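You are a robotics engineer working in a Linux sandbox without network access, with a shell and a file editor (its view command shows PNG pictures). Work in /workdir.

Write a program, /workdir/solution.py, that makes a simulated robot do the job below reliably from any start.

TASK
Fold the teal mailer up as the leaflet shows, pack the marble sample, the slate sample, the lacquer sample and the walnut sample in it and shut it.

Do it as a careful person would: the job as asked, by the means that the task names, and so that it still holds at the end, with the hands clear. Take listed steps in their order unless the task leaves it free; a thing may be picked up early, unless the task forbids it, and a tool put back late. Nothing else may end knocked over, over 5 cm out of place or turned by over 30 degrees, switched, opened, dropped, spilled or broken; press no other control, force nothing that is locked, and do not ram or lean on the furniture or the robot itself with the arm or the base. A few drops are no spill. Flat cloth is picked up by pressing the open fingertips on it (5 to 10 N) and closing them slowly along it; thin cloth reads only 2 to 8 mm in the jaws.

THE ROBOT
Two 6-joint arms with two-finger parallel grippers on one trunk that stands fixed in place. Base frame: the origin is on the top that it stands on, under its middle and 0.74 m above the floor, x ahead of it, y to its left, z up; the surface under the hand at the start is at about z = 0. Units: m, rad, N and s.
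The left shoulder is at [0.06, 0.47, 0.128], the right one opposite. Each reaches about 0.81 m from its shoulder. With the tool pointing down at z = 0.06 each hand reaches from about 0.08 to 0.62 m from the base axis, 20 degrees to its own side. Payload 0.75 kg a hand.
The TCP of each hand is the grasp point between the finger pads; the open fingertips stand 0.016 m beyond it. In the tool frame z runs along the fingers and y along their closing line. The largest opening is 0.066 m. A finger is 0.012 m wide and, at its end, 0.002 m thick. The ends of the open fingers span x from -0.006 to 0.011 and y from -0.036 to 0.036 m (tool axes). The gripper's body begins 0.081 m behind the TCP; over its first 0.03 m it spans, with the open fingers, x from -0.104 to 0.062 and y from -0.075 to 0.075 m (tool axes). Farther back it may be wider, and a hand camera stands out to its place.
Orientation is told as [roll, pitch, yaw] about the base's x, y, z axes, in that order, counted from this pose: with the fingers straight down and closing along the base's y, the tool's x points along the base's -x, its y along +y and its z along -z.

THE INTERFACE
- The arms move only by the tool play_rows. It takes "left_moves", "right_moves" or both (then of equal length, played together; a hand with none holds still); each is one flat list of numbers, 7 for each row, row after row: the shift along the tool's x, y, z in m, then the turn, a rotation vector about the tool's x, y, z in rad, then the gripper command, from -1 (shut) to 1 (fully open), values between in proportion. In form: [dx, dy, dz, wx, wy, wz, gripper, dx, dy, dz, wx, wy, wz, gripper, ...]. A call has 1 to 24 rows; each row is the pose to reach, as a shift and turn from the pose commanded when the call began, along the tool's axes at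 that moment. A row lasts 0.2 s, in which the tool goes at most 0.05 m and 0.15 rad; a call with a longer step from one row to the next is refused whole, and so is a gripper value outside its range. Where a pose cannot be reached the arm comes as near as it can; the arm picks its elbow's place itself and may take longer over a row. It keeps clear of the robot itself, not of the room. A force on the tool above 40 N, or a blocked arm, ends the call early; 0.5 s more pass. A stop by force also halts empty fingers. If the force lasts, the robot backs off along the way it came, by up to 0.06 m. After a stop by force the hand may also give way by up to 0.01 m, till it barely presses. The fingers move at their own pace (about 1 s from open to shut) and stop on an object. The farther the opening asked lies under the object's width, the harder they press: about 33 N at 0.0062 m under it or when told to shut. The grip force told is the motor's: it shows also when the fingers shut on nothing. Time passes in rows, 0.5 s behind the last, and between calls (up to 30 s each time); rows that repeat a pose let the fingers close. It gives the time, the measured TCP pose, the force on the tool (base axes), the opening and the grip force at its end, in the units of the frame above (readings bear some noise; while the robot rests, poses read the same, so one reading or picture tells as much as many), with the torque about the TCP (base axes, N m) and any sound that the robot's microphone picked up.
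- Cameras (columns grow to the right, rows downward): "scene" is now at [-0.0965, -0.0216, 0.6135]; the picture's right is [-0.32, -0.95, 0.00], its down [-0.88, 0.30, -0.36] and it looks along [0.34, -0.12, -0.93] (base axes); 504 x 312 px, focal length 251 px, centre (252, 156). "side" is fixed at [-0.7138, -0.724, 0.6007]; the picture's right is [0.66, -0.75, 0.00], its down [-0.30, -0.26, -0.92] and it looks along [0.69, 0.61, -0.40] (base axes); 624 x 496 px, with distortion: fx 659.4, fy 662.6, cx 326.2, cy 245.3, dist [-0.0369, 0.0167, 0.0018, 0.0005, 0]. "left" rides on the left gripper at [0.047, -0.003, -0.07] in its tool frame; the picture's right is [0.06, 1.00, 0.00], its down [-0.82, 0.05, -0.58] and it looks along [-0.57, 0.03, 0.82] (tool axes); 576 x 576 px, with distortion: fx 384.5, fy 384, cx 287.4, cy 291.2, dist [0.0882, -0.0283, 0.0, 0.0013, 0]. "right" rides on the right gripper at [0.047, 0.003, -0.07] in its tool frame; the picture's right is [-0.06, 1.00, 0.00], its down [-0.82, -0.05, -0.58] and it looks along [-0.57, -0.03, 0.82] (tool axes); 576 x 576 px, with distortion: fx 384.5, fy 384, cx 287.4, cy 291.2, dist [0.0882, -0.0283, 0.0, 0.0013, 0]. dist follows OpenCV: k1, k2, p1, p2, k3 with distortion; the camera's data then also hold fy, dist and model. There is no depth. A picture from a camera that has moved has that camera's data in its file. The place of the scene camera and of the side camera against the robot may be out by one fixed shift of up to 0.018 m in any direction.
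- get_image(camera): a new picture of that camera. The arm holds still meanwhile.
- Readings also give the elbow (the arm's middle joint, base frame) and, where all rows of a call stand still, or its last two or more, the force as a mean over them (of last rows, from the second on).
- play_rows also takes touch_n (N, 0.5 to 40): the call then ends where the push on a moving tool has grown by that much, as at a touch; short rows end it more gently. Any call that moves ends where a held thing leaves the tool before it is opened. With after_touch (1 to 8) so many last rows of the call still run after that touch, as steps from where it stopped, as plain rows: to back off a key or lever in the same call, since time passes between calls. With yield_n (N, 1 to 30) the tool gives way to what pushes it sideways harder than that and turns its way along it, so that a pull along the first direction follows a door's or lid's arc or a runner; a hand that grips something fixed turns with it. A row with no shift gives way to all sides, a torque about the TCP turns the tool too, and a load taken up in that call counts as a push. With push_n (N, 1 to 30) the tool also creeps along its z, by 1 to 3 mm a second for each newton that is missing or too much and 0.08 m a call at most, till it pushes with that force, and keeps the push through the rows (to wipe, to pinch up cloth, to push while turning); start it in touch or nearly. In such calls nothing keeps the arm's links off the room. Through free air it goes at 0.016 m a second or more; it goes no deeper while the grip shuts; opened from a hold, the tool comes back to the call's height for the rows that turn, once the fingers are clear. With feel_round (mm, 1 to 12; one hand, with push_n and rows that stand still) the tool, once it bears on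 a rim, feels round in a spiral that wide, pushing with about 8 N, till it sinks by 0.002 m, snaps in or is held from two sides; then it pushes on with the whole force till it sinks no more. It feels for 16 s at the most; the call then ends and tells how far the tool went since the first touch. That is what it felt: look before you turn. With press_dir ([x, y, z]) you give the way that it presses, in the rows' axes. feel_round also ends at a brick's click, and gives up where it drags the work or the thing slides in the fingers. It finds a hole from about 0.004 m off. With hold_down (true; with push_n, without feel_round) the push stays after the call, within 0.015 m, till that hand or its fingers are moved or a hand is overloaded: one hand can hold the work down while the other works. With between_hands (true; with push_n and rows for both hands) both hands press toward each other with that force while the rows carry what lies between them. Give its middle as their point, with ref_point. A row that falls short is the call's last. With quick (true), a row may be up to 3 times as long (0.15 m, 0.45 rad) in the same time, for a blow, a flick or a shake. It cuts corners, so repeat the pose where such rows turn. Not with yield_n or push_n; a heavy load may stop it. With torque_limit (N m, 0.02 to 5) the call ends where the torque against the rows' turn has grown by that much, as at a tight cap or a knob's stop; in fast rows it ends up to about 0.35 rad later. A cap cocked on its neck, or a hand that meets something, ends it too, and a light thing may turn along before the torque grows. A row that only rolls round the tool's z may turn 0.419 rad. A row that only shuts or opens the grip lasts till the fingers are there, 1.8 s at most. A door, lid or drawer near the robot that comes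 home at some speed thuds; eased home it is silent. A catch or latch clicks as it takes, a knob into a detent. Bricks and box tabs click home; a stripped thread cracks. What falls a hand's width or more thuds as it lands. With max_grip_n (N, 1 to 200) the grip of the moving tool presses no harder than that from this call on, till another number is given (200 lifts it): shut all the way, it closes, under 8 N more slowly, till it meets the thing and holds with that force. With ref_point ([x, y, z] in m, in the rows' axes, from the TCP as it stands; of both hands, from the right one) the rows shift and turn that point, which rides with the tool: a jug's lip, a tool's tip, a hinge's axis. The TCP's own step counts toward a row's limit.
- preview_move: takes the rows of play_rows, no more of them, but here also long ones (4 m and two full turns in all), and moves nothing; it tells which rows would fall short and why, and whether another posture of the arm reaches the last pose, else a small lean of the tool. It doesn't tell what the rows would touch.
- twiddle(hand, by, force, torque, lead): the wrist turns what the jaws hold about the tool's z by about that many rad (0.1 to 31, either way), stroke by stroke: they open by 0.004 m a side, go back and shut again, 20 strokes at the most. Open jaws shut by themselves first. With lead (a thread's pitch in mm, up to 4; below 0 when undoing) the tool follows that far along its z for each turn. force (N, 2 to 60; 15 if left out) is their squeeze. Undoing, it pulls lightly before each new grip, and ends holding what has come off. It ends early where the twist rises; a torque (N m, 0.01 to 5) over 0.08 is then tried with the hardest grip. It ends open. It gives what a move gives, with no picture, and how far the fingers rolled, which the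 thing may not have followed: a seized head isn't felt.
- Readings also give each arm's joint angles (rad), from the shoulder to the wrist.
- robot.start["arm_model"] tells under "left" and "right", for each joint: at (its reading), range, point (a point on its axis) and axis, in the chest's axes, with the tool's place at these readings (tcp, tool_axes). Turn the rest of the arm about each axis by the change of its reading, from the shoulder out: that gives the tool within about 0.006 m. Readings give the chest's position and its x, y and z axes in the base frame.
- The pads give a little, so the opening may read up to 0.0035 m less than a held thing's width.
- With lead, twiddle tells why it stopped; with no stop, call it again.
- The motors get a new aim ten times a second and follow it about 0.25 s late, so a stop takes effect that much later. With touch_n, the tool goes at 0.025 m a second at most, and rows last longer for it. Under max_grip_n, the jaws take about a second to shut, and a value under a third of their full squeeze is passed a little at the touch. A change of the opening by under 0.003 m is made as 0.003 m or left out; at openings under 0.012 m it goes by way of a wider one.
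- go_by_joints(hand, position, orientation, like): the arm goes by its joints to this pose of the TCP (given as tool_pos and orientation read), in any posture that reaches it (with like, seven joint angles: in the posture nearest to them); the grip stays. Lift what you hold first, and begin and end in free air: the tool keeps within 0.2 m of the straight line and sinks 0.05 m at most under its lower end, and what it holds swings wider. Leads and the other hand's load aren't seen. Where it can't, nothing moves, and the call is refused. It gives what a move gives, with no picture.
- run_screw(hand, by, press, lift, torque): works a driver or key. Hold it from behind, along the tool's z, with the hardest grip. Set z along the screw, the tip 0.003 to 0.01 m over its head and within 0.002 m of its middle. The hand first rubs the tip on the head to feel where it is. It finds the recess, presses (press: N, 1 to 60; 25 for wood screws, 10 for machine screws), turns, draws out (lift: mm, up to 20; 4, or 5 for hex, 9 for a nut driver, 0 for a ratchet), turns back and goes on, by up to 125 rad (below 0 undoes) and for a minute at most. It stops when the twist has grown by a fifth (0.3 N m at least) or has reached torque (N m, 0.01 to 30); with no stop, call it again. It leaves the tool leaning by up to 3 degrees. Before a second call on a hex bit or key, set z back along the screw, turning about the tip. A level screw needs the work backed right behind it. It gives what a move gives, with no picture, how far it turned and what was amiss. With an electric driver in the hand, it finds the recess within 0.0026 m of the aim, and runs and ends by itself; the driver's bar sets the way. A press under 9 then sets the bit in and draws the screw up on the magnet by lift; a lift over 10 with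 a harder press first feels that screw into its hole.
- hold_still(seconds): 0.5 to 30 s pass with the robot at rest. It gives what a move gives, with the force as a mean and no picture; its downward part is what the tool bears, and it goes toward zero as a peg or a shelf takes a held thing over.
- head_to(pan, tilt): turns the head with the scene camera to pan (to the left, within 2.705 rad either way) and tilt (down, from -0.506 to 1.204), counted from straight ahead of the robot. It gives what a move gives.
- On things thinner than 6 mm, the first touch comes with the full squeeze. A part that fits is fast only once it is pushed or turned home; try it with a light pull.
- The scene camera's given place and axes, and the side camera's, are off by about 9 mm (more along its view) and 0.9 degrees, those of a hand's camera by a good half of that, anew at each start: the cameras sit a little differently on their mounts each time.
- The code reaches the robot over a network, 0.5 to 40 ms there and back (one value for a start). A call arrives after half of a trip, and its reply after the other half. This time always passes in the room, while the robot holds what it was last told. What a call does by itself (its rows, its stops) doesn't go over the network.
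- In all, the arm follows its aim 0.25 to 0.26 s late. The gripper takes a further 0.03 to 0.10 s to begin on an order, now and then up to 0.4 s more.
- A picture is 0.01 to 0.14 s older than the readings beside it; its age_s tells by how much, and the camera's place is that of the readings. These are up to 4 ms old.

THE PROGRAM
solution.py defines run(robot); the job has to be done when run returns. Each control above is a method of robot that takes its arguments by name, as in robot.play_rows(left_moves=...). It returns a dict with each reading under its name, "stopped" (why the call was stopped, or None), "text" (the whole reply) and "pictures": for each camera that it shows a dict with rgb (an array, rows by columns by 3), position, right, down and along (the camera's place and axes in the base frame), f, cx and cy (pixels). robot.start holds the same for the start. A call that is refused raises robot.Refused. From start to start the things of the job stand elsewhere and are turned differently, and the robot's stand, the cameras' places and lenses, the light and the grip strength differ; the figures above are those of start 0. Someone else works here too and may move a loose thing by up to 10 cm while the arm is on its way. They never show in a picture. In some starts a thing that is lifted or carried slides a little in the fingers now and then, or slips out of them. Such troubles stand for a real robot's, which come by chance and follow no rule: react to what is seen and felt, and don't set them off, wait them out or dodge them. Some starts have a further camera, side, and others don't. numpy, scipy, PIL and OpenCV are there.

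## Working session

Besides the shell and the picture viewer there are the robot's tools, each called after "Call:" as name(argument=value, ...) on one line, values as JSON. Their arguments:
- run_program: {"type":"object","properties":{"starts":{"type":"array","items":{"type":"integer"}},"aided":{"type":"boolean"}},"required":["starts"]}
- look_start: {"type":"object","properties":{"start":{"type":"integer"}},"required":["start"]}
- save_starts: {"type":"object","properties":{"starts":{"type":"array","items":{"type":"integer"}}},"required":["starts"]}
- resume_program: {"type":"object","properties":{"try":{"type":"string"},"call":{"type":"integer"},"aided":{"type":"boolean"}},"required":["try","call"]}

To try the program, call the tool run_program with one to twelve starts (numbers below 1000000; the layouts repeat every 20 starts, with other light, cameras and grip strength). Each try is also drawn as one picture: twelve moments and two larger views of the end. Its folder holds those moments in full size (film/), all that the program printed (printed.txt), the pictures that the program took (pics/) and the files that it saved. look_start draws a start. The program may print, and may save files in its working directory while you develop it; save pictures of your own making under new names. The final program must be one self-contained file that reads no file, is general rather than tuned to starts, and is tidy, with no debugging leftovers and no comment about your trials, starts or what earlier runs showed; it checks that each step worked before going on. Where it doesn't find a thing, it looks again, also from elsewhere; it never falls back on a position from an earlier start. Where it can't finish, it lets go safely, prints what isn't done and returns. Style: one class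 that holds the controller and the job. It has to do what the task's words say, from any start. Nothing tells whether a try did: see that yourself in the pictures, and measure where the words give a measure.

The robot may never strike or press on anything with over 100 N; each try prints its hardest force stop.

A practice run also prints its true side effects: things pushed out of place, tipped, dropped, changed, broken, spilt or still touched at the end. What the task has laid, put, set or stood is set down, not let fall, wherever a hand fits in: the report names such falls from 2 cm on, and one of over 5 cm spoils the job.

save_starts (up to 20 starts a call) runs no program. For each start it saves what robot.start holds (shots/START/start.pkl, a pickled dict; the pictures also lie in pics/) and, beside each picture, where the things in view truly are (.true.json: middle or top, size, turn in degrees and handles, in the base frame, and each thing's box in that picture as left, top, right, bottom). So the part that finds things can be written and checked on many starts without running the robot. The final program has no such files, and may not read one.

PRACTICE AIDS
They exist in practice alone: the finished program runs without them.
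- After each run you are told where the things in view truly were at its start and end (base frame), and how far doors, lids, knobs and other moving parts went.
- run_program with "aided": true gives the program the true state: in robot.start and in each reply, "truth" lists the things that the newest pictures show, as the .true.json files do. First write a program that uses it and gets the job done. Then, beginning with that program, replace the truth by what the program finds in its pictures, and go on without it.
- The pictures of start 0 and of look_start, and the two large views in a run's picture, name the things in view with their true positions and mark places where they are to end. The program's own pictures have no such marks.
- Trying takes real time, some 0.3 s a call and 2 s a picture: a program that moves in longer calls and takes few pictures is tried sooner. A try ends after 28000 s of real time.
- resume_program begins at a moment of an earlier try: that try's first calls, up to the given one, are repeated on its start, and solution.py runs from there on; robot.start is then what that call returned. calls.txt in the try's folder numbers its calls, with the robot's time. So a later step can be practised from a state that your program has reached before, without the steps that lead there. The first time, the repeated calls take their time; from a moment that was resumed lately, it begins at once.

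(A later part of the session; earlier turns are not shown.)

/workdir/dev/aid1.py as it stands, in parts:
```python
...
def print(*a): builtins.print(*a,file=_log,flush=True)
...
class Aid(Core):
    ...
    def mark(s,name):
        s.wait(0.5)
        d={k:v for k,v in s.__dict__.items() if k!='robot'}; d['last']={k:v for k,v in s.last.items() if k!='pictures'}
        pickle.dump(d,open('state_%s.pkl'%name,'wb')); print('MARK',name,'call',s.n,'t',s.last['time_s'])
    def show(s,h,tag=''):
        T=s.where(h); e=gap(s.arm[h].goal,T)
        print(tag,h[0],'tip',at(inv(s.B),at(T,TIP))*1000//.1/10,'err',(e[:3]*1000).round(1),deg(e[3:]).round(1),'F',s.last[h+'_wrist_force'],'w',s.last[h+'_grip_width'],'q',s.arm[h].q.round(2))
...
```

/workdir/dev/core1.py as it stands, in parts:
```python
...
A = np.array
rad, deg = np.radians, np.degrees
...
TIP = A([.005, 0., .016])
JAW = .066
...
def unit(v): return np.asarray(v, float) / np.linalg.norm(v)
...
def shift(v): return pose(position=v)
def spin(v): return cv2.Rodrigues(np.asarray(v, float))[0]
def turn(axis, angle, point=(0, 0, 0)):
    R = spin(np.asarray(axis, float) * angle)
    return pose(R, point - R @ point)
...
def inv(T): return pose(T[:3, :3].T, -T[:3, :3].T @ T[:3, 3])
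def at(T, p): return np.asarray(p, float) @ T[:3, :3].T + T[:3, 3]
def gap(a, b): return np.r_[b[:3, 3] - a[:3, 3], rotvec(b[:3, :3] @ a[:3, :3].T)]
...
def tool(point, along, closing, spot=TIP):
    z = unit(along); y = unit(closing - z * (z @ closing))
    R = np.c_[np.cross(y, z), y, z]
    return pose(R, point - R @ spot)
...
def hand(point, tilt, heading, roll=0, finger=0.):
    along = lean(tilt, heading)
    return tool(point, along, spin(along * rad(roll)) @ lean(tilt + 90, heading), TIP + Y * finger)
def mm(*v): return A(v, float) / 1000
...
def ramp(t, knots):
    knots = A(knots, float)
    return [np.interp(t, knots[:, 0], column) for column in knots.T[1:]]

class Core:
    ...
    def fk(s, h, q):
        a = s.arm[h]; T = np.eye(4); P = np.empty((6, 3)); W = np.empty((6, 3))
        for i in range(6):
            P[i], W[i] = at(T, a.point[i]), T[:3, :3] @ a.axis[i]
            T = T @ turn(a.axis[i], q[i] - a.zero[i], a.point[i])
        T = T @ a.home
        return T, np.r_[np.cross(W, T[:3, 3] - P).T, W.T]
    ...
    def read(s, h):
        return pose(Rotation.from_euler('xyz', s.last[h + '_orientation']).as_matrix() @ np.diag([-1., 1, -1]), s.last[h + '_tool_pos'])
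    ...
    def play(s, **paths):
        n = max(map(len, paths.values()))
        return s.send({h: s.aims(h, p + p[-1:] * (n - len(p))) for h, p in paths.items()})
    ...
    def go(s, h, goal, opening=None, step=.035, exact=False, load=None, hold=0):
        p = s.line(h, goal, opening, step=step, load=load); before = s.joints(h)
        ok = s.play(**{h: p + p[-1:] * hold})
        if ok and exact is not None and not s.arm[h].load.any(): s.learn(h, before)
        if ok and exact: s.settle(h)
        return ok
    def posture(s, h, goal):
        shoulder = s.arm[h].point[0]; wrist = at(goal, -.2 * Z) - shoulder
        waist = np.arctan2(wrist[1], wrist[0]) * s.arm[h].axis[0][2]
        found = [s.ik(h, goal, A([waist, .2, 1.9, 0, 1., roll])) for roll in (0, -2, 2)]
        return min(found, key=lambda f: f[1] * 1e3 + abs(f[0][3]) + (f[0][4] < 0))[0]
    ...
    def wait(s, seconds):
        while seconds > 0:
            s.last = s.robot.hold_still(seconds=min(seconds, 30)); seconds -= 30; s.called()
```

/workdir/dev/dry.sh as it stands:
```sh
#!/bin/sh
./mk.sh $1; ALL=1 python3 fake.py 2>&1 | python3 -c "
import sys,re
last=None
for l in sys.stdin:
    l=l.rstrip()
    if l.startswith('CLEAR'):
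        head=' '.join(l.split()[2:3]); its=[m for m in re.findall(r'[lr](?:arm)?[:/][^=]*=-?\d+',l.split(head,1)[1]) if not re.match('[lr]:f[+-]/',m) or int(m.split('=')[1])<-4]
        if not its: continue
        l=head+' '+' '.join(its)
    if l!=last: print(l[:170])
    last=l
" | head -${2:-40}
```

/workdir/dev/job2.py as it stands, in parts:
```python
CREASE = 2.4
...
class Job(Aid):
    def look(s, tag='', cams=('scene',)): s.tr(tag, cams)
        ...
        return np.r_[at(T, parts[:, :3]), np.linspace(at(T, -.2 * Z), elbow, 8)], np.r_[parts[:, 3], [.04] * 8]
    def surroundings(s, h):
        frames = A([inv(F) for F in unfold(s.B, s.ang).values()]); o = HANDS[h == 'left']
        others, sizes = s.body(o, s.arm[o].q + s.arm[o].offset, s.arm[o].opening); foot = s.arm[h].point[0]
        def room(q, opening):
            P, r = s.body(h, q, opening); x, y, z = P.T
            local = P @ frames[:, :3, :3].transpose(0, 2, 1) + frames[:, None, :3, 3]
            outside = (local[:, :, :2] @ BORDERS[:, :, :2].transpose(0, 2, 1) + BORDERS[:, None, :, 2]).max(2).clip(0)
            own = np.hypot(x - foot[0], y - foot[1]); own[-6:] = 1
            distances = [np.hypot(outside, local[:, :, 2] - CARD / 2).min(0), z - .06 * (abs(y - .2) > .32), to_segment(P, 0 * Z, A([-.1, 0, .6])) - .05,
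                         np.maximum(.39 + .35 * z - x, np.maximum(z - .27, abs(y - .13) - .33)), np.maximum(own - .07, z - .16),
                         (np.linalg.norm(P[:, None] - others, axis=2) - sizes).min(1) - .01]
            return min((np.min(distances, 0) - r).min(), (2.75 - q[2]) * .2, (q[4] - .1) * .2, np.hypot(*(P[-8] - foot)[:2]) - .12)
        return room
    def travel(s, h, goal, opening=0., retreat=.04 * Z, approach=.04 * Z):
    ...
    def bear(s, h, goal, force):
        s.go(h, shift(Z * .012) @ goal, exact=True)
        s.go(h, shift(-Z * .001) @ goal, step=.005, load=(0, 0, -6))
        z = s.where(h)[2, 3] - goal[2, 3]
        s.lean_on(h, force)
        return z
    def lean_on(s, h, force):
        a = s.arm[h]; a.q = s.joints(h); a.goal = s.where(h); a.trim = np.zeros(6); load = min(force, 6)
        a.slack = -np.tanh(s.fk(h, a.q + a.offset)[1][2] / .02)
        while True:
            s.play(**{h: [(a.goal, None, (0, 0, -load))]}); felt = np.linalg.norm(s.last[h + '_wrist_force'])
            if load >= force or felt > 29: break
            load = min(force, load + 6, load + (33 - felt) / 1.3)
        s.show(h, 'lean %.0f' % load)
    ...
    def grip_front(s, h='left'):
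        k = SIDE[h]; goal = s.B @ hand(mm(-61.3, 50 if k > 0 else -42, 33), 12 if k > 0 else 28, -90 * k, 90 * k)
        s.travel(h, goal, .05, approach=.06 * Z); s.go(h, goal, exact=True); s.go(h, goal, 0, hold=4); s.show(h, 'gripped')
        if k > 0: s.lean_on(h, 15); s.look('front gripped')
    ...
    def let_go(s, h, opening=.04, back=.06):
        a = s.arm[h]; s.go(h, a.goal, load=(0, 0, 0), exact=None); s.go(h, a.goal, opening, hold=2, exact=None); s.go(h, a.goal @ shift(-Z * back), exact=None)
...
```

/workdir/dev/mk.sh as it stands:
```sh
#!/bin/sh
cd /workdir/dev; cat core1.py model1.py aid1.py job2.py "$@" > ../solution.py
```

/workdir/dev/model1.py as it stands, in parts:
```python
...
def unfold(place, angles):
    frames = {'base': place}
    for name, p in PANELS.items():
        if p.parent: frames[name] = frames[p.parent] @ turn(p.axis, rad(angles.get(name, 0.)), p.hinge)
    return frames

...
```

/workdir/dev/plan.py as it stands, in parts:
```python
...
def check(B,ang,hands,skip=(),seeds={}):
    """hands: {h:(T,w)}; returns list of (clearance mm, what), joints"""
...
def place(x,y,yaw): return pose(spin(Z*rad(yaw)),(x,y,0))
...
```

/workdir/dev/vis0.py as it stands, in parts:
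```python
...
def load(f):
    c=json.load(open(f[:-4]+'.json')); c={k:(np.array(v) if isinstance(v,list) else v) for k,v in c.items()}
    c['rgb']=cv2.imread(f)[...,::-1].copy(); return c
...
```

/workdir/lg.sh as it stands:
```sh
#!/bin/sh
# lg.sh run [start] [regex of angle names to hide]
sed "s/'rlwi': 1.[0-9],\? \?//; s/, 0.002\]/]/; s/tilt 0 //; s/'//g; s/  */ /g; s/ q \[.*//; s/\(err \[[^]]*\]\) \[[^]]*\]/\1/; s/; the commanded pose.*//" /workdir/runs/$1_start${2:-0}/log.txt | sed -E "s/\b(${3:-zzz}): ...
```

```bash
cd /workdir/dev; cat >> job2.py <<'E'
    def turn_tuck(s):
        F = lambda t: unfold(s.B, {**s.ang, 'tuck flap': t})['tuck flap']
        G = tool(mm(270, 20, 1.5), A([-np.cos(rad(35)), -np.sin(rad(35)), 0]), -Z); rest = s.ang['tuck flap']; goal = F(rest) @ G
        row = lambda t, bend: (F(t) @ G, 0, s.B[:3, 0] * CREASE * .166 * rad(np.clip(bend, 0, .42 * t + 5)) / .12)
        s.travel('left', goal, .05, approach=-.06 * goal[:3, 2]); s.go('left', goal, exact=True); s.go('left', goal, 0, hold=4); s.show('left', 'gripped')
        s.play(left=[row(t, t - rest) for t in np.linspace(rest, 95, 17)]); s.wait(8); s.show('left', 'turned'); s.look('turned', ('scene', 'left'))
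        s.play(left=[row(t, t - 55) for t in np.linspace(95, 55, 8)]); s.let_go('left', .03, .06); s.look('tuck free', ('scene', 'left'))
    def fork(s, angle, reach=44):
        frames = unfold(np.eye(4), {**s.ang, 'tuck flap': angle, 'lid': 0}); front = at(frames['tuck flap'], mm(244.1 + reach, 0, 0))
        back = at(frames['lid'], mm(244, 0, -1))[0]; opening = back - front[0]
        return s.B @ hand(A([back - opening / 2, .02, front[2]]), 12, -90, 90), opening
    def pinch_tuck(s, top=172):
        rest = s.ang['tuck flap']; first, opening = s.fork(rest)
        s.travel('left', shift(Z * .015) @ first, opening, retreat=0 * Z); s.go('left', shift(Z * .015) @ first, exact=True)
        for a, b in ((rest, 90), (90, 130), (130, top)):
            s.play(left=[(*s.fork(t), -Z * CREASE * .166 * rad(np.clip(t - rest, 0, .42 * t + 5)) / .044 * np.sin(rad(t))) for t in np.linspace(a, b, 9)]); s.show('left', 'fork %d' % b); s.look('forked', ('scene', 'left'))
        s.go('left', s.arm['left'].goal, 0, hold=3); s.wait(10); s.show('left', 'shut'); s.look('pinched', ('scene', 'left'))
        s.play(left=[(*s.fork(t), (0, 0, 0)) for t in np.linspace(top, 85, 12)]); s.go('left', shift(Z * .04) @ s.arm['left'].goal); s.look('tuck rest', ('scene', 'left'))
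E
cat > exp57.py <<'E'
def run(robot):
    s=Job(robot,('056_start0','wings')); s.look('start')
    s.go('left',shift(mm(0,80,0))@s.arm['left'].goal)
    s.grip_front('right'); s.lean_on('right',12); s.look('held')
    s.turn_tuck(); s.mark('turned')
    s.pinch_tuck(); s.mark('tucked')
FAKE={'turned':{'tuck flap':95},'tuck free':{'tuck flap':55},'tuck rest':{'tuck flap':100}}
E
./dry.sh exp57.py 60
```

```text
route right cost 0.13 trials 6 rows 13 ends [0.026 0.002]
play<go<grip_front:424 r:rail/right lid wing=-7
play<lean_on:320 r:rail/right lid wing=-7
route left cost 0.22 trials 6 rows 22 ends [0.03  0.027]
play<turn_tuck:510 l:d405/hand=-8 r:d405/hand=-8 l:f-/hand=-6 l:f+/hand=-5
play<turn_tuck:511 l:d405/hand=-12 r:d405/hand=-9 l:f+/tuck flap=-9 l:f-/tuck flap=-8
play<go<let_go<turn_tuck:511 r:d405/hand=-1 l:d405/hand=0
play<go<let_go<turn_tuck:511 l:f-/hand=-5 r:d405/hand=-5 l:d405/hand=0
MARK turned call 636 t 746.4000000000001
route left cost 0.24 trials 6 rows 17 ends [0.023 0.03 ]
play<pinch_tuck:520 l:f+/tuck flap=-6
play<pinch_tuck:520 l:f+/tuck flap=-12
play<pinch_tuck:520 l:f+/tuck flap=-12 l:rail/tuck flap=-2
play<go<pinch_tuck:521 l:f+/tuck flap=-10 l:rail/tuck flap=0
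play<pinch_tuck:522 l:f+/tuck flap=-12 l:rail/tuck flap=-7
MARK tucked call 648 t 778.8999999999999
 time 778.8999999999999
```

```bash
cd /workdir/dev; cat >> job2.py <<'E'
    def steady(s):
        goal = s.B @ hand(mm(-38, -91, 66), 35, 90, 90)
        s.travel('right', goal, 0); s.bear('right', goal, 10); s.look('steadied', ('scene', 'right'))
E
sed -i "s/s.grip_front('right'); s.lean_on('right',12); s.look('held')/s.steady()/" exp57.py; ./dry.sh exp57.py 60
```

```text
route right cost 0.10 trials 6 rows 10 ends [0.026 0.024]
route left cost 0.22 trials 6 rows 22 ends [0.03  0.027]
play<turn_tuck:510 l:f+/tuck flap=-5
play<turn_tuck:511 l:f+/tuck flap=-9 l:f-/tuck flap=-8
MARK turned call 635 t 742.1000000000001
route left cost 0.24 trials 6 rows 17 ends [0.023 0.03 ]
play<pinch_tuck:520 l:f+/tuck flap=-6
play<pinch_tuck:520 l:f+/tuck flap=-12
play<pinch_tuck:520 l:f+/tuck flap=-12 l:rail/tuck flap=-2
play<go<pinch_tuck:521 l:f+/tuck flap=-10 l:rail/tuck flap=0
play<pinch_tuck:522 l:f+/tuck flap=-12 l:rail/tuck flap=-7
MARK tucked call 647 t 774.5999999999999
 time 774.5999999999999
```

Call:
resume_program(try="056_start0", call=616, aided=true)

```text
start 0: the program ran to its end; ended at 782 s after 52 calls; force stops 0; side effects: mailer right side is still touched; mailer right roll is still touched; picture: runs/057_start0/film.png
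truly, at the start (base frame, m): teal mailer middle [0.125, 0.146, 0.002], turned -92.0 degrees; marble sample middle [0.141, -0.23, 0.014], turned 179.0 degrees; teal mailer inside top [0.129, 0.146, 0.003], turned -92.0 degrees; slate sample middle [0.056, -0.318, 0.014], turned 179.0 degrees; lacquer sample middle [0.063, -0.225, 0.014], turned 173.0 degrees; walnut sample middle [0.134, -0.324, 0.014], turned 173.0 degrees; fingertip towel middle [0.454, 0.679, 0.019], its own corners [[0.475, 0.755, 0.003], [0.546, 0.674, 0.003], [0.334, 0.617, 0.003], [0.465, 0.736, 0.029]], 33% lying open; teal mailer left lid wing middle [0.315, 0.249, 0.002], turned to 0.0 degrees (shut 90.0, open 0.0); blue pyjama top middle [0.324, -0.4, 0.029], its own corners (two of the hem, then the upper outer ends) [[0.372, -0.42, 0.002], [0.306, -0.414, 0.001], [0.238, -0.42, 0.001], [0.389, -0.362, 0.001]], the middle of its top edge [0.269, -0.385, 0.022], 20% lying open; fingertip towel middle [0.28, 0.71, 0.023], its own corners [[0.336, 0.695, 0.003], [0.292, 0.608, 0.003], [0.227, 0.621, 0.003], [0.358, 0.745, 0.003]], 27% lying open; teal mailer left back ear middle [0.222, 0.265, 0.002], turned to 0.0 degrees (shut 90.0, open 0.0); teal mailer left inner wall middle [0.133, 0.345, 0.002], turned to 0.0 degrees (shut 90.0, open 0.0); teal mailer left wall top middle [0.132, 0.311, 0.002], turned to 0.0 degrees (shut 90.0, open 0.0); sample board middle [0.098, -0.274, 0.005], turned 176.0 degrees; teal mailer left outer wall middle [0.13, 0.276, 0.002], turned to 0.0 degrees (shut 90.0, open 0.0); teal mailer tuck flap middle [0.397, 0.135, 0.002], turned to -0.0 degrees (shut 90.0, open 0.0)
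truly, at the end (base frame, m): teal mailer middle [0.244, 0.071, 0.002], turned -90.0 degrees; marble sample middle [0.141, -0.23, 0.014], turned 179.0 degrees; teal mailer inside top [0.248, 0.071, 0.003], turned -90.0 degrees; slate sample middle [0.056, -0.318, 0.014], turned 179.0 degrees; lacquer sample middle [0.063, -0.225, 0.014], turned 173.0 degrees; walnut sample middle [0.134, -0.324, 0.014], turned 173.0 degrees; teal mailer right wall top middle [0.244, -0.024, 0.065], turned to 80.9 degrees (shut 90.0, open 0.0); teal mailer right front ear middle [0.21, -0.024, 0.032], turned to 89.6 degrees (shut 90.0, open 0.0); teal mailer right outer wall middle [0.244, -0.027, 0.033], turned to 89.6 degrees (shut 90.0, open 0.0); teal mailer right inner wall middle [0.244, -0.02, 0.035], turned to 98.4 degrees (shut 90.0, open 0.0); teal mailer tuck flap middle [0.279, 0.071, 0.177], turned to 104.2 degrees (shut 90.0, open 0.0); teal mailer right lid wing middle [0.283, -0.019, 0.126], turned to 82.8 degrees (shut 90.0, open 0.0); teal mailer front wall middle [0.182, 0.071, 0.033], turned to 90.1 degrees (shut 90.0, open 0.0); teal mailer lid middle [0.306, 0.071, 0.125], turned to 0.1 degrees (shut 90.0, open 0.0); teal mailer left lid wing middle [0.283, 0.161, 0.126], turned to 83.2 degrees (shut 90.0, open 0.0); teal mailer back wall middle [0.305, 0.071, 0.033], turned to 89.5 degrees (shut 90.0, open 0.0)
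truly, parts that move: teal mailer left lid wing turns from 90 (shut) to 0 (open) degrees: 0 at the start, -1 to 156 on the way, 83.2 at the end; teal mailer left back ear turns from 90 (shut) to 0 (open) degrees: 0 at the start, 0 to 0 on the way, 0 at the end; teal mailer left inner wall turns from 90 (shut) to 0 (open) degrees: 0 at the start, 0 to 98.6 on the way, 98.5 at the end; teal mailer left wall top turns from 90 (shut) to 0 (open) degrees: 0 at the start, 0 to 80.8 on the way, 80.8 at the end; teal mailer left outer wall turns from 90 (shut) to 0 (open) degrees: 0 at the start, 0 to 89.6 on the way, 89.6 at the end; teal mailer tuck flap turns from 90 (shut) to 0 (open) degrees: -0 at the start, -0.8 to 172 on the way, 104.2 at the end; teal mailer front wall turns from 90 (shut) to 0 (open) degrees: 89.8 at the start, 89.8 to 90.2 on the way, 90.1 at the end; teal mailer right front ear turns from 90 (shut) to 0 (open) degrees: 89.6 at the start, 89.6 to 90 on the way, 89.6 at the end
```

```bash
cd /workdir; ./lg.sh 057 0 'rfe|rbe|riwa|lfe|lbe|liwa|lowa|rowa|lwat|rwat'
```

```text
TR start t 706.1 [0.242, 0.071] 1.5 {rlwi: 82.9, llwi: 83.3, bwa: 89.7, fwa: 90.2}
lean 10 r tip [-40.8 -93. 66.6] err [-0.1 -0.9 -0.2] F [3.5, 4.3, 12.1] w 0.0
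TR steadied t 715.5 [0.242, 0.072] 1.1 {rlwi: 82.9, fwa: 90.2, bwa: 89.7, llwi: 83.3}
gripped l tip [ 60.7 19.8 206.2] err [-0.6 -0.2 -3.7] F [0.0, 0.7, 1.2] w 0.0018
turned l tip [ 35.4 20.4 182.2] err [-0.3 0.4 0.5] F [-1.5, -3.8, 5.1] w 0.0018
TR turned t 738.5 [0.243, 0.072] 0.8 {tf: 92.6, l: 1.9, llwi: 83.3, rlwi: 82.9, fwa: 90.1, }
TR tuck free t 743.9 [0.243, 0.072] 0.9 {tf: 53.9, rlwi: 82.9, fwa: 90.1, llwi: 83.3, l: 1.5, bwa: 89.8, }
MARK turned call 643 t 744.9
fork 90 l tip [ 38.5 20.6 181.1] err [-2.7 0.5 -4.6] F [2.2, -4.0, 4.9] w 0.0456
TR forked t 759.2 [0.243, 0.072] 0.8 {tf: 93.5, l: 4.6, rlwi: 82.9, llwi: 83.3, fwa: 90.1, }
fork 130 l tip [ 41.4 22.4 148.2] err [-4.3 2.1 -8.6] F [-1.0, -1.0, 1.6] w 0.0381
TR forked t 762.0 [0.243, 0.072] 0.8 {tf: 136.3, l: 0.8, llwi: 83.2, rlwi: 82.8, fwa: 90.1, }
fork 172 l tip [ 57.9 21.9 137. ] err [-1.4 1.7 -3.6] F [-5.1, 6.0, -0.2] w 0.0093
TR forked t 764.9 [0.243, 0.072] 0.6 {tf: 172.0, llwi: 83.2, rlwi: 82.8, fwa: 90.1, bwa: 90.1}
shut l tip [ 58. 21. 137.] err [-0.8 0.7 -3.7] F [-2.5, 2.0, -1.7] w 0.0084
TR pinched t 777.0 [0.244, 0.071] 0.1 {tf: 172.0, llwi: 83.2, rlwi: 82.8, fwa: 90.1, bwa: 90.0}
TR tuck rest t 780.9 [0.244, 0.071] 0.1 {tf: 104.2, rlwi: 82.8, fwa: 90.1, llwi: 83.2, bwa: 89.5}
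MARK tucked call 668 t 781.9
```

```bash
cd /workdir/dev; cat >> job2.py <<'E'
    def straddle(s, lid, tuck, reach, force=0.):
        frames = unfold(s.B, {'back wall': 90, 'lid': lid, 'tuck flap': tuck})
        front, back = at(frames['tuck flap'], mm(244.1 + reach, 15, 0)), at(frames['lid'], mm(244.1 - reach, 15, 0))
        closing = unit(back - front); along = np.cross(s.B[:3, 1], closing) * np.cos(rad(12)) - s.B[:3, 1] * np.sin(rad(12))
        return tool((front + back) / 2, along, -closing), np.linalg.norm(back - front), along * force
    SHUTTING = A([(0, 170, 44, 0), (15, 150, 42, 2), (35, 125, 38, 3), (48, 115, 35, 3), (57, 114, 33, 3), (64, 114, 32, 3), (72, 110, 30, 3)])
    def shut_lid(s):
        for a, b in zip(s.SHUTTING, s.SHUTTING[1:]):
            s.play(left=[s.straddle(*(a + (b - a) * t)) for t in np.linspace(0, 1, 6)[1:]]); s.show('left', str(b)); s.look('shutting', ('scene', 'left'))
            if b[0] == 35: s.go('right', s.arm['right'].goal @ shift(-Z * .08), load=(0, 0, 0))
        s.mark('entered')
        rows = []
        for t in np.linspace(72, 92, 9):
            point = at(unfold(s.B, {'back wall': 90, 'lid': t})['lid'], mm(214, 15, 0)); opening = ramp(t, [(72, .038), (77, .05)])[0]
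            along = unit(A([np.tan(rad(ramp(t, [(72, 37), (90, 0)])[0])), -.2, -1]))
            rows.append((tool(point, s.B[:3, :3] @ along, -s.B[:3, 0], TIP - Y * opening / 2), opening, -Z * 4))
        s.play(left=rows); s.show('left', 'down'); s.look('down', ('scene', 'left'))
        s.lean_on('left', 12); s.look('pressed', ('scene', 'left'))
        s.go('left', shift(Z * .08) @ s.arm['left'].goal, step=.008, load=(0, 0, 0)); s.look('shut', ('scene', 'left')); s.wait(10); s.look('shut', ('scene', 'left'))
E
cat > exp58.py <<'E'
def run(robot):
    s=Job(robot,('057_start0','tucked')); s.look('start')
    s.play(left=[(*s.fork(t), (0,0,0)) for t in np.linspace(95, 172, 16)]); s.look('again')
    print(s.arm['left'].goal, s.straddle(0,170,44))
    s.shut_lid(); s.mark('shut')
FAKE={'again':{'tuck flap':172},'shutting':[{'lid':a,'tuck flap':b} for a,b,_,_ in Job.SHUTTING[1:]],'down':{'lid':90}}
E
./dry.sh exp58.py 60
```

```text
play:104 l:f+/tuck flap=-7
[[ 0.0009 -1.      0.0002  0.3041]
 [-0.9781 -0.0009 -0.2079  0.0993]
 [ 0.2079 -0.     -0.9781  0.1554]
 [ 0.      0.      0.      1.    ]] (array([[ 0.019 , -0.9962, -0.0851,  0.3027],
       [-0.9781, -0.0009, -0.208 ,  0.0943],
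       [ 0.2071,  0.0872, -0.9744,  0.1551],
       [ 0.    ,  0.    ,  0.    ,  1.    ]]), np.float64(0.010658289456069114), array([-0., -0., -0.]))
play<shut_lid:534 l:f-/lid=-9 l:f-/tuck flap=-9
play<shut_lid:534 l:f-/lid=-8 l:f-/tuck flap=-6
play<shut_lid:534 l:f-/lid=-6 l:lim5=0
   ik miss 0.018
play<shut_lid:534 l:f-/lid=-5 l:lim5=0
   ik miss 0.06
play<shut_lid:534 l:f-/lid=-7 l:f-/tuck flap=-6 l:lim5=0
   ik miss 0.099
MARK entered call 677 t 796.4
play<shut_lid:542 l:f-/lid=-5 l:lim5=0
   ik miss 0.117
MARK shut call 683 t 813.7
 time 813.7
```

```bash
cd /workdir/dev; sed -i "s/front\[2\]\]), 12, -90, 90), opening/front[2]]), 12, -90, -90), opening/; s/return tool((front + back) \/ 2, along, -closing)/return tool((front + back) \/ 2, along, closing)/; s/along, -s.B\[:3, 0\], TIP - Y \* opening \/ 2)/along, s.B[:3, 0], TIP + Y * opening \/ 2)/" job2.py
cat > exp58.py <<'E'
def run(robot):
    s=Job(robot,('057_start0','turned')); s.look('start')
    s.pinch_tuck()
    s.shut_lid(); s.mark('shut')
FAKE={'forked':[{'tuck flap':90},{'tuck flap':130},{'tuck flap':172}],'shutting':[{'lid':a,'tuck flap':b} for a,b,_,_ in Job.SHUTTING[1:]],'down':{'lid':90}}
E
python3 - <<'E'
s=open('job2.py').read()
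i=s.index("        s.play(left=[(*s.fork(t), (0, 0, 0)) for t in np.linspace(top, 85, 12)])"); j=s.index("    def steady")
s=s[:i]+s[j:]
open('job2.py','w').write(s)
E
./dry.sh exp58.py 60; grep -o "q \[.*" /workdir/runs/05[67]_start0/log.txt
```

```text
route left cost 0.25 trials 9 rows 25 ends [0.022 0.03 ]
play<pinch_tuck:520 l:f-/tuck flap=-7
play<pinch_tuck:520 l:f-/tuck flap=-6
play<pinch_tuck:520 l:f-/tuck flap=-7
play<go<pinch_tuck:521 l:f-/tuck flap=-5
play<shut_lid:533 l:f+/lid=-7 l:f+/tuck flap=-7
play<shut_lid:533 l:f+/lid=-9 l:f+/tuck flap=-8
play<shut_lid:533 l:f+/lid=-8 l:f+/tuck flap=-5
play<shut_lid:533 l:f+/lid=-5
MARK entered call 660 t 783.2999999999998
play<shut_lid:541 l:f+/lid=-6
MARK shut call 666 t 800.1999999999999
 time 800.1999999999999
/workdir/runs/056_start0/log.txt:q [ 1.28  0.39  1.74  0.24  0.57 -0.43]
/workdir/runs/056_start0/log.txt:q [1.05 0.51 1.   0.25 1.24 2.6 ]
/workdir/runs/056_start0/log.txt:q [1.05 0.51 1.   0.25 1.25 2.6 ]
/workdir/runs/056_start0/log.txt:q [0.22 0.07 2.34 1.46 1.21 0.82]
/workdir/runs/056_start0/log.txt:q [0.58 0.   2.45 1.86 0.91 0.75]
/workdir/runs/056_start0/log.txt:q [0.97 0.25 1.35 0.12 1.39 2.53]
/workdir/runs/056_start0/log.txt:q [0.96 0.25 1.35 0.12 1.39 2.53]
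/workdir/runs/056_start0/log.txt:q [0.59 0.3  2.03 1.64 1.03 1.  ]
/workdir/runs/056_start0/log.txt:q [0.89 0.29 2.07 2.07 0.74 0.77]
/workdir/runs/057_start0/log.txt:q [1.13 0.16 2.03 0.64 0.45 2.2 ]
/workdir/runs/057_start0/log.txt:q [ 0.81 -0.02  1.72  0.49  1.   -0.93]
/workdir/runs/057_start0/log.txt:q [ 1.43  0.14  2.42 -2.22  1.26  1.05]
/workdir/runs/057_start0/log.txt:q [0.97 0.13 1.51 0.14 1.32 2.51]
/workdir/runs/057_start0/log.txt:q [0.96 0.15 1.58 0.15 1.23 2.49]
/workdir/runs/057_start0/log.txt:q [0.93 0.18 1.59 0.16 1.19 2.45]
/workdir/runs/057_start0/log.txt:q [0.93 0.18 1.59 0.16 1.19 2.45]
```

Call:
resume_program(try="057_start0", call=643, aided=true)

```text
start 0: the program ran to its end; ended at 807 s after 54 calls; force stops 0; side effects: mailer lid is still touched; mailer flap is still touched; picture: runs/058_start0/film.png
truly, at the start (base frame, m): teal mailer middle [0.125, 0.146, 0.002], turned -92.0 degrees; marble sample middle [0.141, -0.23, 0.014], turned 179.0 degrees; teal mailer inside top [0.129, 0.146, 0.003], turned -92.0 degrees; slate sample middle [0.056, -0.318, 0.014], turned 179.0 degrees; lacquer sample middle [0.063, -0.225, 0.014], turned 173.0 degrees; walnut sample middle [0.134, -0.324, 0.014], turned 173.0 degrees; fingertip towel middle [0.454, 0.679, 0.019], its own corners [[0.475, 0.755, 0.003], [0.546, 0.674, 0.003], [0.334, 0.617, 0.003], [0.465, 0.736, 0.029]], 33% lying open; teal mailer left lid wing middle [0.315, 0.249, 0.002], turned to 0.0 degrees (shut 90.0, open 0.0); blue pyjama top middle [0.324, -0.4, 0.029], its own corners (two of the hem, then the upper outer ends) [[0.372, -0.42, 0.002], [0.306, -0.414, 0.001], [0.238, -0.42, 0.001], [0.389, -0.362, 0.001]], the middle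 of its top edge [0.269, -0.385, 0.022], 20% lying open; fingertip towel middle [0.28, 0.71, 0.023], its own corners [[0.336, 0.695, 0.003], [0.292, 0.608, 0.003], [0.227, 0.621, 0.003], [0.358, 0.745, 0.003]], 27% lying open; teal mailer left back ear middle [0.222, 0.265, 0.002], turned to 0.0 degrees (shut 90.0, open 0.0); teal mailer left inner wall middle [0.133, 0.345, 0.002], turned to 0.0 degrees (shut 90.0, open 0.0); teal mailer left wall top middle [0.132, 0.311, 0.002], turned to 0.0 degrees (shut 90.0, open 0.0); sample board middle [0.098, -0.274, 0.005], turned 176.0 degrees; teal mailer left outer wall middle [0.13, 0.276, 0.002], turned to 0.0 degrees (shut 90.0, open 0.0); teal mailer tuck flap middle [0.397, 0.135, 0.002], turned to -0.0 degrees (shut 90.0, open 0.0)
truly, at the end (base frame, m): teal mailer middle [0.12, 0.07, 0.037], turned -77.0 degrees; marble sample middle [0.141, -0.23, 0.014], turned 179.0 degrees; teal mailer inside top [0.123, 0.071, 0.04], turned -77.0 degrees; slate sample middle [0.056, -0.318, 0.014], turned 179.0 degrees; lacquer sample middle [0.063, -0.225, 0.014], turned 173.0 degrees; walnut sample middle [0.134, -0.324, 0.014], turned 173.0 degrees; teal mailer tuck flap middle [0.084, 0.057, 0.205], turned to 109.3 degrees (shut 90.0, open 0.0); teal mailer lid middle [0.129, 0.069, 0.171], turned to 4.9 degrees (shut 90.0, open 0.0); teal mailer left lid wing middle [0.087, 0.151, 0.164], turned to 83.4 degrees (shut 90.0, open 0.0); teal mailer right lid wing middle [0.129, -0.024, 0.16], turned to 82.9 degrees (shut 90.0, open 0.0); teal mailer right back ear middle [0.162, -0.019, 0.075], turned to 89.6 degrees (shut 90.0, open 0.0); teal mailer right wall top middle [0.12, -0.029, 0.094], turned to 80.9 degrees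 (shut 90.0, open 0.0); teal mailer left wall top middle [0.076, 0.156, 0.099], turned to 80.9 degrees (shut 90.0, open 0.0); teal mailer back wall middle [0.165, 0.079, 0.088], turned to 90.3 degrees (shut 90.0, open 0.0); teal mailer right outer wall middle [0.132, -0.029, 0.064], turned to 89.6 degrees (shut 90.0, open 0.0); teal mailer right inner wall middle [0.129, -0.023, 0.065], turned to 98.4 degrees (shut 90.0, open 0.0)
truly, parts that move: teal mailer left lid wing turns from 90 (shut) to 0 (open) degrees: 0 at the start, 0 to 86.8 on the way, 83.4 at the end; teal mailer left back ear turns from 90 (shut) to 0 (open) degrees: 0 at the start, 0 to 0 on the way, 0 at the end; teal mailer left inner wall turns from 90 (shut) to 0 (open) degrees: 0 at the start, 0 to 98.5 on the way, 98.4 at the end; teal mailer left wall top turns from 90 (shut) to 0 (open) degrees: 0 at the start, 0 to 80.9 on the way, 80.9 at the end; teal mailer left outer wall turns from 90 (shut) to 0 (open) degrees: 0 at the start, 0 to 89.6 on the way, 89.6 at the end; teal mailer tuck flap turns from 90 (shut) to 0 (open) degrees: -0 at the start, -0 to 172 on the way, 109.3 at the end; teal mailer right lid wing turns from 90 (shut) to 0 (open) degrees: 82.9 at the start, 82.8 to 86.8 on the way, 82.9 at the end; teal mailer right wall top turns from 90 (shut) to 0 (open) degrees: 80.7 at the start, 80.7 to 80.9 on the way, 80.9 at the end
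```

```bash
cd /workdir; ./lg.sh 058 0 'rfe|rbe|riwa|lfe|lbe|liwa|lowa|rowa|lwat|rwat'
```

```text
TR start t 744.9 [0.243, 0.072] 0.9 {tf: 53.9, rlwi: 82.9, fwa: 90.1, llwi: 83.3, l: 1.5, bwa: 89.8, }
fork 90 l tip [ 37. 20.6 183.5] err [-4.4 0.4 -2.2] F [3.7, -5.1, 4.7] w 0.0456
TR forked t 757.9 [0.243, 0.072] 0.9 {tf: 89.5, l: 4.1, rlwi: 82.9, llwi: 83.3, fwa: 90.1, bwa: 89.9, }
fork 130 l tip [ 40.2 21.1 152.2] err [-5.4 0.8 -4.8] F [-0.4, -0.6, 5.9] w 0.0372
TR forked t 760.3 [0.243, 0.072] 0.9 {tf: 132.4, l: 2.3, llwi: 83.3, rlwi: 82.8, fwa: 90.1, bwa: 89.9}
fork 172 l tip [ 55.9 21.3 138.1] err [-3.1 1.2 -2.6] F [-4.3, 5.7, 1.7] w 0.0096
TR forked t 762.6 [0.243, 0.072] 1.0 {tf: 171.6, llwi: 83.2, rlwi: 82.8, fwa: 90.1, bwa: 90.2, }
shut l tip [ 57.4 20.3 138.1] err [-1.9 0.4 -2.6] F [-2.6, 1.7, 0.8] w 0.0081
TR pinched t 774.7 [0.243, 0.071] 0.5 {tf: 172.0, llwi: 83.2, rlwi: 82.8, fwa: 90.1, bwa: 90.0}
[ 15 150 42 2] l tip [ 34.2 17.3 138.2] err [ 3.7 2.3 -1.6] F [4.8, -3.6, 2.1] w 0.0234
TR shutting t 776.8 [0.242, 0.072] 1.2 {tf: 154.0, l: 9.0, rlwi: 82.8, llwi: 83.2, fwa: 90.1, bwa: 91.2}
[ 35 125 38 3] l tip [ 3.8 18.4 129. ] err [ 6.5 3.5 -0.7] F [5.1, -2.9, 4.5] w 0.036
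TR shutting t 778.4 [0.236, 0.074] 4.5 {tf: 139.0, l: 24.3, rlwi: 82.8, llwi: 83.2, fwa: 90.1, bwa: 91.2}
[ 48 115 35 3] l tip [-19. 16.1 116.2] err [ 0.7 1.3 -0.6] F [2.2, -6.7, 3.0] w 0.0393
TR shutting t 782.1 [0.188, 0.069] 6.1 {l: 11.3, tf: 136.3, rlwi: 82.9, llwi: 83.2, bwa: 91.2, }
[ 57 114 33 3] l tip [-26.3 16.1 104. ] err [ 1.5 1.2 -1.1] F [0.9, -0.4, 3.1] w 0.0384
TR shutting t 784.4 [0.132, 0.062] 7.0 {l: 16.1, tf: 132.0, llwi: 83.2, rlwi: 82.8, bwa: 91.2, fwa: 90.1, }
[ 64 114 32 3] l tip [-7.1 20.9 93.6] err [24.4 8.3 -1.3] F [8.8, 7.8, 4.6] w 0.0396
TR shutting t 786.7 [0.103, 0.061] 9.6 {l: 27.1, tf: 128.8, llwi: 84.4, bwa: 91.2, rlwi: 84.4, fwa: 91.2, }
 TEXT left hand out of reach, approached as far as the arm can: row 1 (row 1: the arm would meet the robots body; short by 0.011 m and 0.017 rad)
[ 72 110 30 3] l tip [16.2 20.8 91. ] err [0. 0. 0.] F [14.1, 16.8, 4.1] w 0.0405
TR shutting t 787.9 [0.099, 0.063] 12.8 {l: 30.4, tf: 128.2, llwi: 85.9, bwa: 91.2, rlwi: 85.9, fwa: 91.2, }
MARK entered call 682 t 789.0
 TEXT left hand out of reach, approached as far as the arm can: row 1 (row 1: the arm would meet the robots body; short by 0.034 m and 0.07 rad)
down l tip [20.4 17.2 91.1] err [0. 0. 0.] F [15.1, 16.5, 3.3] w 0.0408
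TR down t 789.7 [0.099, 0.063] 12.8 {l: 30.5, tf: 128.1, llwi: 85.9, bwa: 91.2, rlwi: 85.9, fwa: 91.2, }
 TEXT left hand out of reach, approached as far as the arm can: row 1 (row 1: the arm would meet the robots body; short by 0.011 m and 0.035 rad)
 TEXT left hand out of reach, approached as far as the arm can: row 1 (row 1: the arm would meet the robots body; short by 0.018 m and 0.052 rad)
lean 12 l tip [ 8.5 17.1 90. ] err [0. 0. 0.] F [9.5, 11.4, 4.6] w 0.0522
TR pressed t 791.7 [0.101, 0.063, 0.005] 12.8 tilt 3 {l: 36.1, tf: 119.8, llwi: 86.8, bwa: 91.2, fwa: 91.2, rlwi: 86.8, }
 TEXT stopped in row 11 (left hand): the held thing left the tool
TR shut t 795.6 [0.119, 0.071, 0.035] 13.2 tilt 21 {tf: 109.3, l: 4.9, llwi: 83.4, rlwi: 82.9, bwa: 90.5, }
TR shut t 806.1 [0.12, 0.07, 0.037] 13.7 tilt 21 {tf: 109.3, l: 4.9, llwi: 83.4, rlwi: 82.9, bwa: 90.3, }
MARK shut call 697 t 807.2
```

```bash
cd /workdir/dev; cat > p21.py <<'E'
from plan import *
import json,glob
def samples(k):
    out={}
    for f in glob.glob('/workdir/shots/%d/pics/*.true.json'%k):
        d=json.load(open(f)); d=d if isinstance(d,list) else d['things']
        for t in d:
            if t['name'].endswith('sample'): out[t['name'][:-7]]=t
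    return out
def grasp(c,yaw,a,b):
    cl=A([-np.sin(rad(yaw)),np.cos(rad(yaw)),0]); x=np.cross(cl,-Z)
    R=spin(cl*rad(a))@spin(x*rad(b))
    return tool(A([c[0],c[1],.011]),R@-Z,R@cl)
B=place(.24,.07,0); ang={'back wall':90,'front wall':90,'right outer wall':90,'right wall top':81,'right inner wall':98,'right back ear':90,'right front ear':90,'left outer wall':90,'left wall top':81,'left inner wall':98,'left back ear':90,'left front ear':90}
if __name__=='__main__':
  for k in range(20):
    line=[]
    for n,t in samples(k).items():
        res=[]
        for opts in((0,180),(90,270)):
            best=[]
            for d in opts:
                for a,b in[(0,0),(12,0),(-12,0),(0,12),(0,-12),(20,0),(-20,0)]:
                    o,Q=check(B,ang,{'right':(grasp(t['centre'],t['yaw']+d,a,b),.066)})
                    o=[x for x in o if 'table' not in x[1]]
                    best.append((min(o[0][0],20)-.01*(abs(a)+2*abs(b)),a,b,o[0][1]))
                    if best[-1][0]>19: break
                if best[-1][0]>19: break
            res.append(max(best))
            if res[-1][0]>8: break
        if res[0][0]<19.9: line.append('%s%s '%(n[0],t['centre'][:2])+' | '.join('%.0f %d %d %s'%r for r in res))
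    print(k,len(samples(k)),'; '.join(line))
E
time python3 p21.py
```

```text
0 4 s[0.056, -0.318] 5 0 -12 r/base-1 | 19 20 0 r:fold; w[0.134, -0.324] 13 0 12 r:fold
1 4 m[0.039, -0.116] 11 20 0 r:lim5; s[0.126, -0.202] 20 12 0 r:fold; l[0.033, -0.194] 20 12 0 r:fold; w[0.133, -0.124] 20 0 12 r:lim5
2 4 m[0.26, -0.118] 20 12 0 r:rail/right wall top
3 4 
4 4 l[0.151, -0.108] 20 -12 0 r:rail/right wall top
5 4 s[0.229, -0.121] 20 0 -12 r:d405/right lid wing
6 4 m[0.074, -0.129] 20 0 -12 r:lim5; s[0.154, -0.221] 20 0 12 r:fold; l[0.062, -0.206] 20 0 -12 r:fold; w[0.167, -0.144] 20 0 12 r:lim5
7 4 m[0.042, -0.13] 20 0 12 r/mast; l[0.053, -0.208] 20 0 12 r:fold
8 4 s[0.017, -0.272] 20 12 0 r:fold; w[0.09, -0.3] 16 0 -12 r:fold
9 4 
10 4 s[0.088, -0.29] 20 20 0 r:fold
11 4 m[0.065, -0.29] 19 0 -12 r:fold; l[0.137, -0.321] 15 0 12 r:fold
12 4 m[0.035, -0.335] -8 0 -12 r/base-1 | 14 20 0 r:fold; l[0.109, -0.311] 15 20 0 r:fold
13 4 s[0.105, -0.341] 14 20 0 r:fold; l[0.025, -0.29] 20 -20 0 r:fold; w[0.147, -0.276] 20 12 0 r:fold
14 4 s[0.093, -0.287] 20 -20 0 r:fold
15 4 m[0.001, -0.223] 20 0 12 r:fold; s[0.109, -0.279] 20 -12 0 r/base-1; l[0.017, -0.299] 19 12 0 r:fold; w[0.093, -0.203] 20 0 0 r:lim5
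16 4 m[0.028, -0.331] -2 0 12 r/base-1 | 16 20 0 r:fold; l[0.106, -0.339] -6 0 12 r/base-1 | 15 20 0 r:fold
17 4 l[0.081, -0.19] 20 0 0 r/mast; w[0.05, -0.309] 20 20 0 r:fold
18 4 
19 4 l[0.097, -0.171] 20 -12 0 r/mast; w[0.1, -0.293] 19 20 0 r:fold
real	0m5.936s
user	0m5.897s
sys	0m0.079s
```

```bash
cd /workdir/dev; python3 - <<'E'
s=open('job2.py').read()
s=s.replace("def surroundings(s, h):","def surroundings(s, h, floor=0.):").replace("z - .06 * (abs(y - .2) > .32),","z - floor - .06 * (abs(y - .2) > .32),")
s=s.replace("(q[4] - .1) * .2, np.hypot","(q[4] - .1) * .2, (3.05 - abs(q[5])) * .2, np.hypot")
s+='''
    def grasp_for(s, centre, yaw):
        room = s.surroundings('right', -1); found = []
        for quarter in range(4):
            for tilt in (0, 12, -12, 22, 32):
                goal = hand(centre - Z * (.004 - abs(tilt) / 20000), tilt, yaw + 90 * quarter, 90); q = s.posture('right', goal)
                miss = np.linalg.norm(gap(s.fk('right', q)[0], goal))
                found.append((min(room(q, JAW), .03) - miss - .012 * (quarter % 2) - abs(tilt - 5) / 5000, goal, tilt, .04 + .01 * (quarter % 2)))
        return max(found, key=lambda f: f[0])
    def pack(s, name, back, left):
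        t = s.T[name + ' sample']; score, goal, tilt, length = s.grasp_for(A(t['centre']), t['yaw']); print(name, 'score', score, tilt, length)
        s.travel('right', goal, JAW, approach=-.09 * goal[:3, 2], retreat=0 * Z); s.go('right', goal @ shift(-Z * .03), exact=True); s.go('right', goal, step=.01, exact=True)
        s.go('right', goal, 0, hold=4); s.show('right', 'took'); width = s.last['right_grip_width']
        leaning = 24 * back; slope = rad(abs(leaning - tilt)); u = (.052 - length / 2) if back else (length / 2 - .042)
        point = A([u, .035 if left else -.036, .004 + length / 2 * np.sin(slope) + .008 * np.cos(slope) - .004])
        goal = s.B @ turn(X, rad(9 * left), point) @ hand(point + Z * .004 * left, leaning, 0, 90)
        s.travel('right', goal, 0, retreat=.07 * Z, approach=.09 * Z); s.go('right', shift(Z * .06) @ goal, exact=True); s.show('right', 'above')
        s.go('right', goal, step=.012); s.show('right', 'down'); s.go('right', goal, width + .009, hold=2); s.go('right', shift(Z * .09) @ goal, step=.02)
        s.look('packed', ('scene', 'right')); t = s.T[name + ' sample']; print('   in box', at(inv(s.B), t['centre']) * 1000, t['yaw'], t['tilt'])
'''
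open('job2.py','w').write(s)
E
cat > exp59.py <<'E'
def run(robot):
    s=Job(robot,('056_start0','placed')); s.look('start')
    s.go('left',shift(mm(0,60,0))@s.arm['left'].goal)
    for i,n in enumerate(('marble','slate','lacquer','walnut')): s.pack(n,i<2,i%2==0)
    s.mark('packed')
FAKE={}
E
./dry.sh exp59.py 60
```

```text
marble score 0.028998268618022145 0 0.04
route right cost 0.11 trials 3 rows 11 ends [0.024 0.03 ]
route right cost 0.31 trials 3 rows 17 ends [0.019 0.011]
   in box [-105.1876 -299.232    14.    ] 179.0 0
slate score 0.01659783006691015 12 0.05
route right cost 0.22 trials 3 rows 18 ends [0.011 0.03 ]
route right cost 0.40 trials 21 rows 29 ends [0.019 0.016]
   in box [-191.9621 -385.4827   14.    ] 179.0 0
lacquer score 0.028998908031269793 0 0.04
route right cost 0.21 trials 0 rows 21 ends [0.016 0.03 ]
route right cost 0.37 trials 1 rows 22 ends [0.019 0.025]
   in box [-183.0696 -292.6445   14.    ] 173.0 0
walnut score 0.02659936947749736 22 0.04
route right cost 0.26 trials 9 rows 26 ends [0.025 0.03 ]
route right cost 0.20 trials 6 rows 20 ends [0.019 0.025]
   in box [-114.1005 -393.0699   14.    ] 173.0 0
MARK packed call 584 t 700.1000000000001
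 time 700.1000000000001
```

Call:
resume_program(try="056_start0", call=533, aided=true)

```text
start 0: the program ran to its end; ended at 722 s after 81 calls; force stops 0; side effects: none; picture: runs/059_start0/film.png
truly, at the start (base frame, m): teal mailer middle [0.125, 0.146, 0.002], turned -92.0 degrees; marble sample middle [0.141, -0.23, 0.014], turned 179.0 degrees; teal mailer inside top [0.129, 0.146, 0.003], turned -92.0 degrees; slate sample middle [0.056, -0.318, 0.014], turned 179.0 degrees; lacquer sample middle [0.063, -0.225, 0.014], turned 173.0 degrees; walnut sample middle [0.134, -0.324, 0.014], turned 173.0 degrees; fingertip towel middle [0.454, 0.679, 0.019], its own corners [[0.475, 0.755, 0.003], [0.546, 0.674, 0.003], [0.334, 0.617, 0.003], [0.465, 0.736, 0.029]], 33% lying open; teal mailer left lid wing middle [0.315, 0.249, 0.002], turned to 0.0 degrees (shut 90.0, open 0.0); blue pyjama top middle [0.324, -0.4, 0.029], its own corners (two of the hem, then the upper outer ends) [[0.372, -0.42, 0.002], [0.306, -0.414, 0.001], [0.238, -0.42, 0.001], [0.389, -0.362, 0.001]], the middle of its top edge [0.269, -0.385, 0.022], 20% lying open; fingertip towel middle [0.28, 0.71, 0.023], its own corners [[0.336, 0.695, 0.003], [0.292, 0.608, 0.003], [0.227, 0.621, 0.003], [0.358, 0.745, 0.003]], 27% lying open; teal mailer left back ear middle [0.222, 0.265, 0.002], turned to 0.0 degrees (shut 90.0, open 0.0); teal mailer left inner wall middle [0.133, 0.345, 0.002], turned to 0.0 degrees (shut 90.0, open 0.0); teal mailer left wall top middle [0.132, 0.311, 0.002], turned to 0.0 degrees (shut 90.0, open 0.0); sample board middle [0.098, -0.274, 0.005], turned 176.0 degrees; teal mailer left outer wall middle [0.13, 0.276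, 0.002], turned to 0.0 degrees (shut 90.0, open 0.0); teal mailer tuck flap middle [0.397, 0.135, 0.002], turned to -0.0 degrees (shut 90.0, open 0.0)
truly, at the end (base frame, m): teal mailer middle [0.24, 0.071, 0.002], turned -89.0 degrees; marble sample middle [0.273, 0.107, 0.011], turned -180.0 degrees; teal mailer inside top [0.244, 0.071, 0.003], turned -89.0 degrees; slate sample middle [0.268, 0.035, 0.011], turned -89.0 degrees; lacquer sample middle [0.222, 0.106, 0.011], turned 1.0 degrees; walnut sample middle [0.22, 0.035, 0.011], turned 2.0 degrees; teal mailer left lid wing middle [0.301, 0.183, 0.125], turned to -0.9 degrees (shut 90.0, open 0.0); teal mailer right wall top middle [0.242, -0.024, 0.065], turned to 80.7 degrees (shut 90.0, open 0.0); teal mailer left wall top middle [0.238, 0.167, 0.065], turned to 80.7 degrees (shut 90.0, open 0.0); teal mailer lid middle [0.303, 0.072, 0.124], turned to 0.0 degrees (shut 90.0, open 0.0); teal mailer front wall middle [0.178, 0.07, 0.033], turned to 90.2 degrees (shut 90.0, open 0.0); teal mailer right inner wall middle [0.241, -0.02, 0.035], turned to 98.6 degrees (shut 90.0, open 0.0); teal mailer left outer wall middle [0.238, 0.17, 0.033], turned to 89.6 degrees (shut 90.0, open 0.0); teal mailer right outer wall middle [0.242, -0.027, 0.033], turned to 89.6 degrees (shut 90.0, open 0.0); teal mailer left inner wall middle [0.238, 0.163, 0.035], turned to 98.6 degrees (shut 90.0, open 0.0); teal mailer right lid wing middle [0.304, -0.038, 0.125], turned to 1.1 degrees (shut 90.0, open 0.0)
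truly, parts that move: teal mailer left lid wing turns from 90 (shut) to 0 (open) degrees: 0 at the start, -1 to 0 on the way, -0.9 at the end; teal mailer left back ear turns from 90 (shut) to 0 (open) degrees: 0 at the start, 0 to 89.5 on the way, 89.5 at the end; teal mailer left inner wall turns from 90 (shut) to 0 (open) degrees: 0 at the start, 0 to 98.6 on the way, 98.6 at the end; teal mailer left wall top turns from 90 (shut) to 0 (open) degrees: 0 at the start, 0 to 80.7 on the way, 80.7 at the end; teal mailer left outer wall turns from 90 (shut) to 0 (open) degrees: 0 at the start, 0 to 89.6 on the way, 89.6 at the end; teal mailer tuck flap turns from 90 (shut) to 0 (open) degrees: -0 at the start, -0.8 to -0 on the way, -0.8 at the end; teal mailer front wall turns from 90 (shut) to 0 (open) degrees: 89.8 at the start, 89.8 to 90.2 on the way, 90.2 at the end; teal mailer right front ear turns from 90 (shut) to 0 (open) degrees: 89.6 at the start, 89.6 to 89.6 on the way, 89.6 at the end
```

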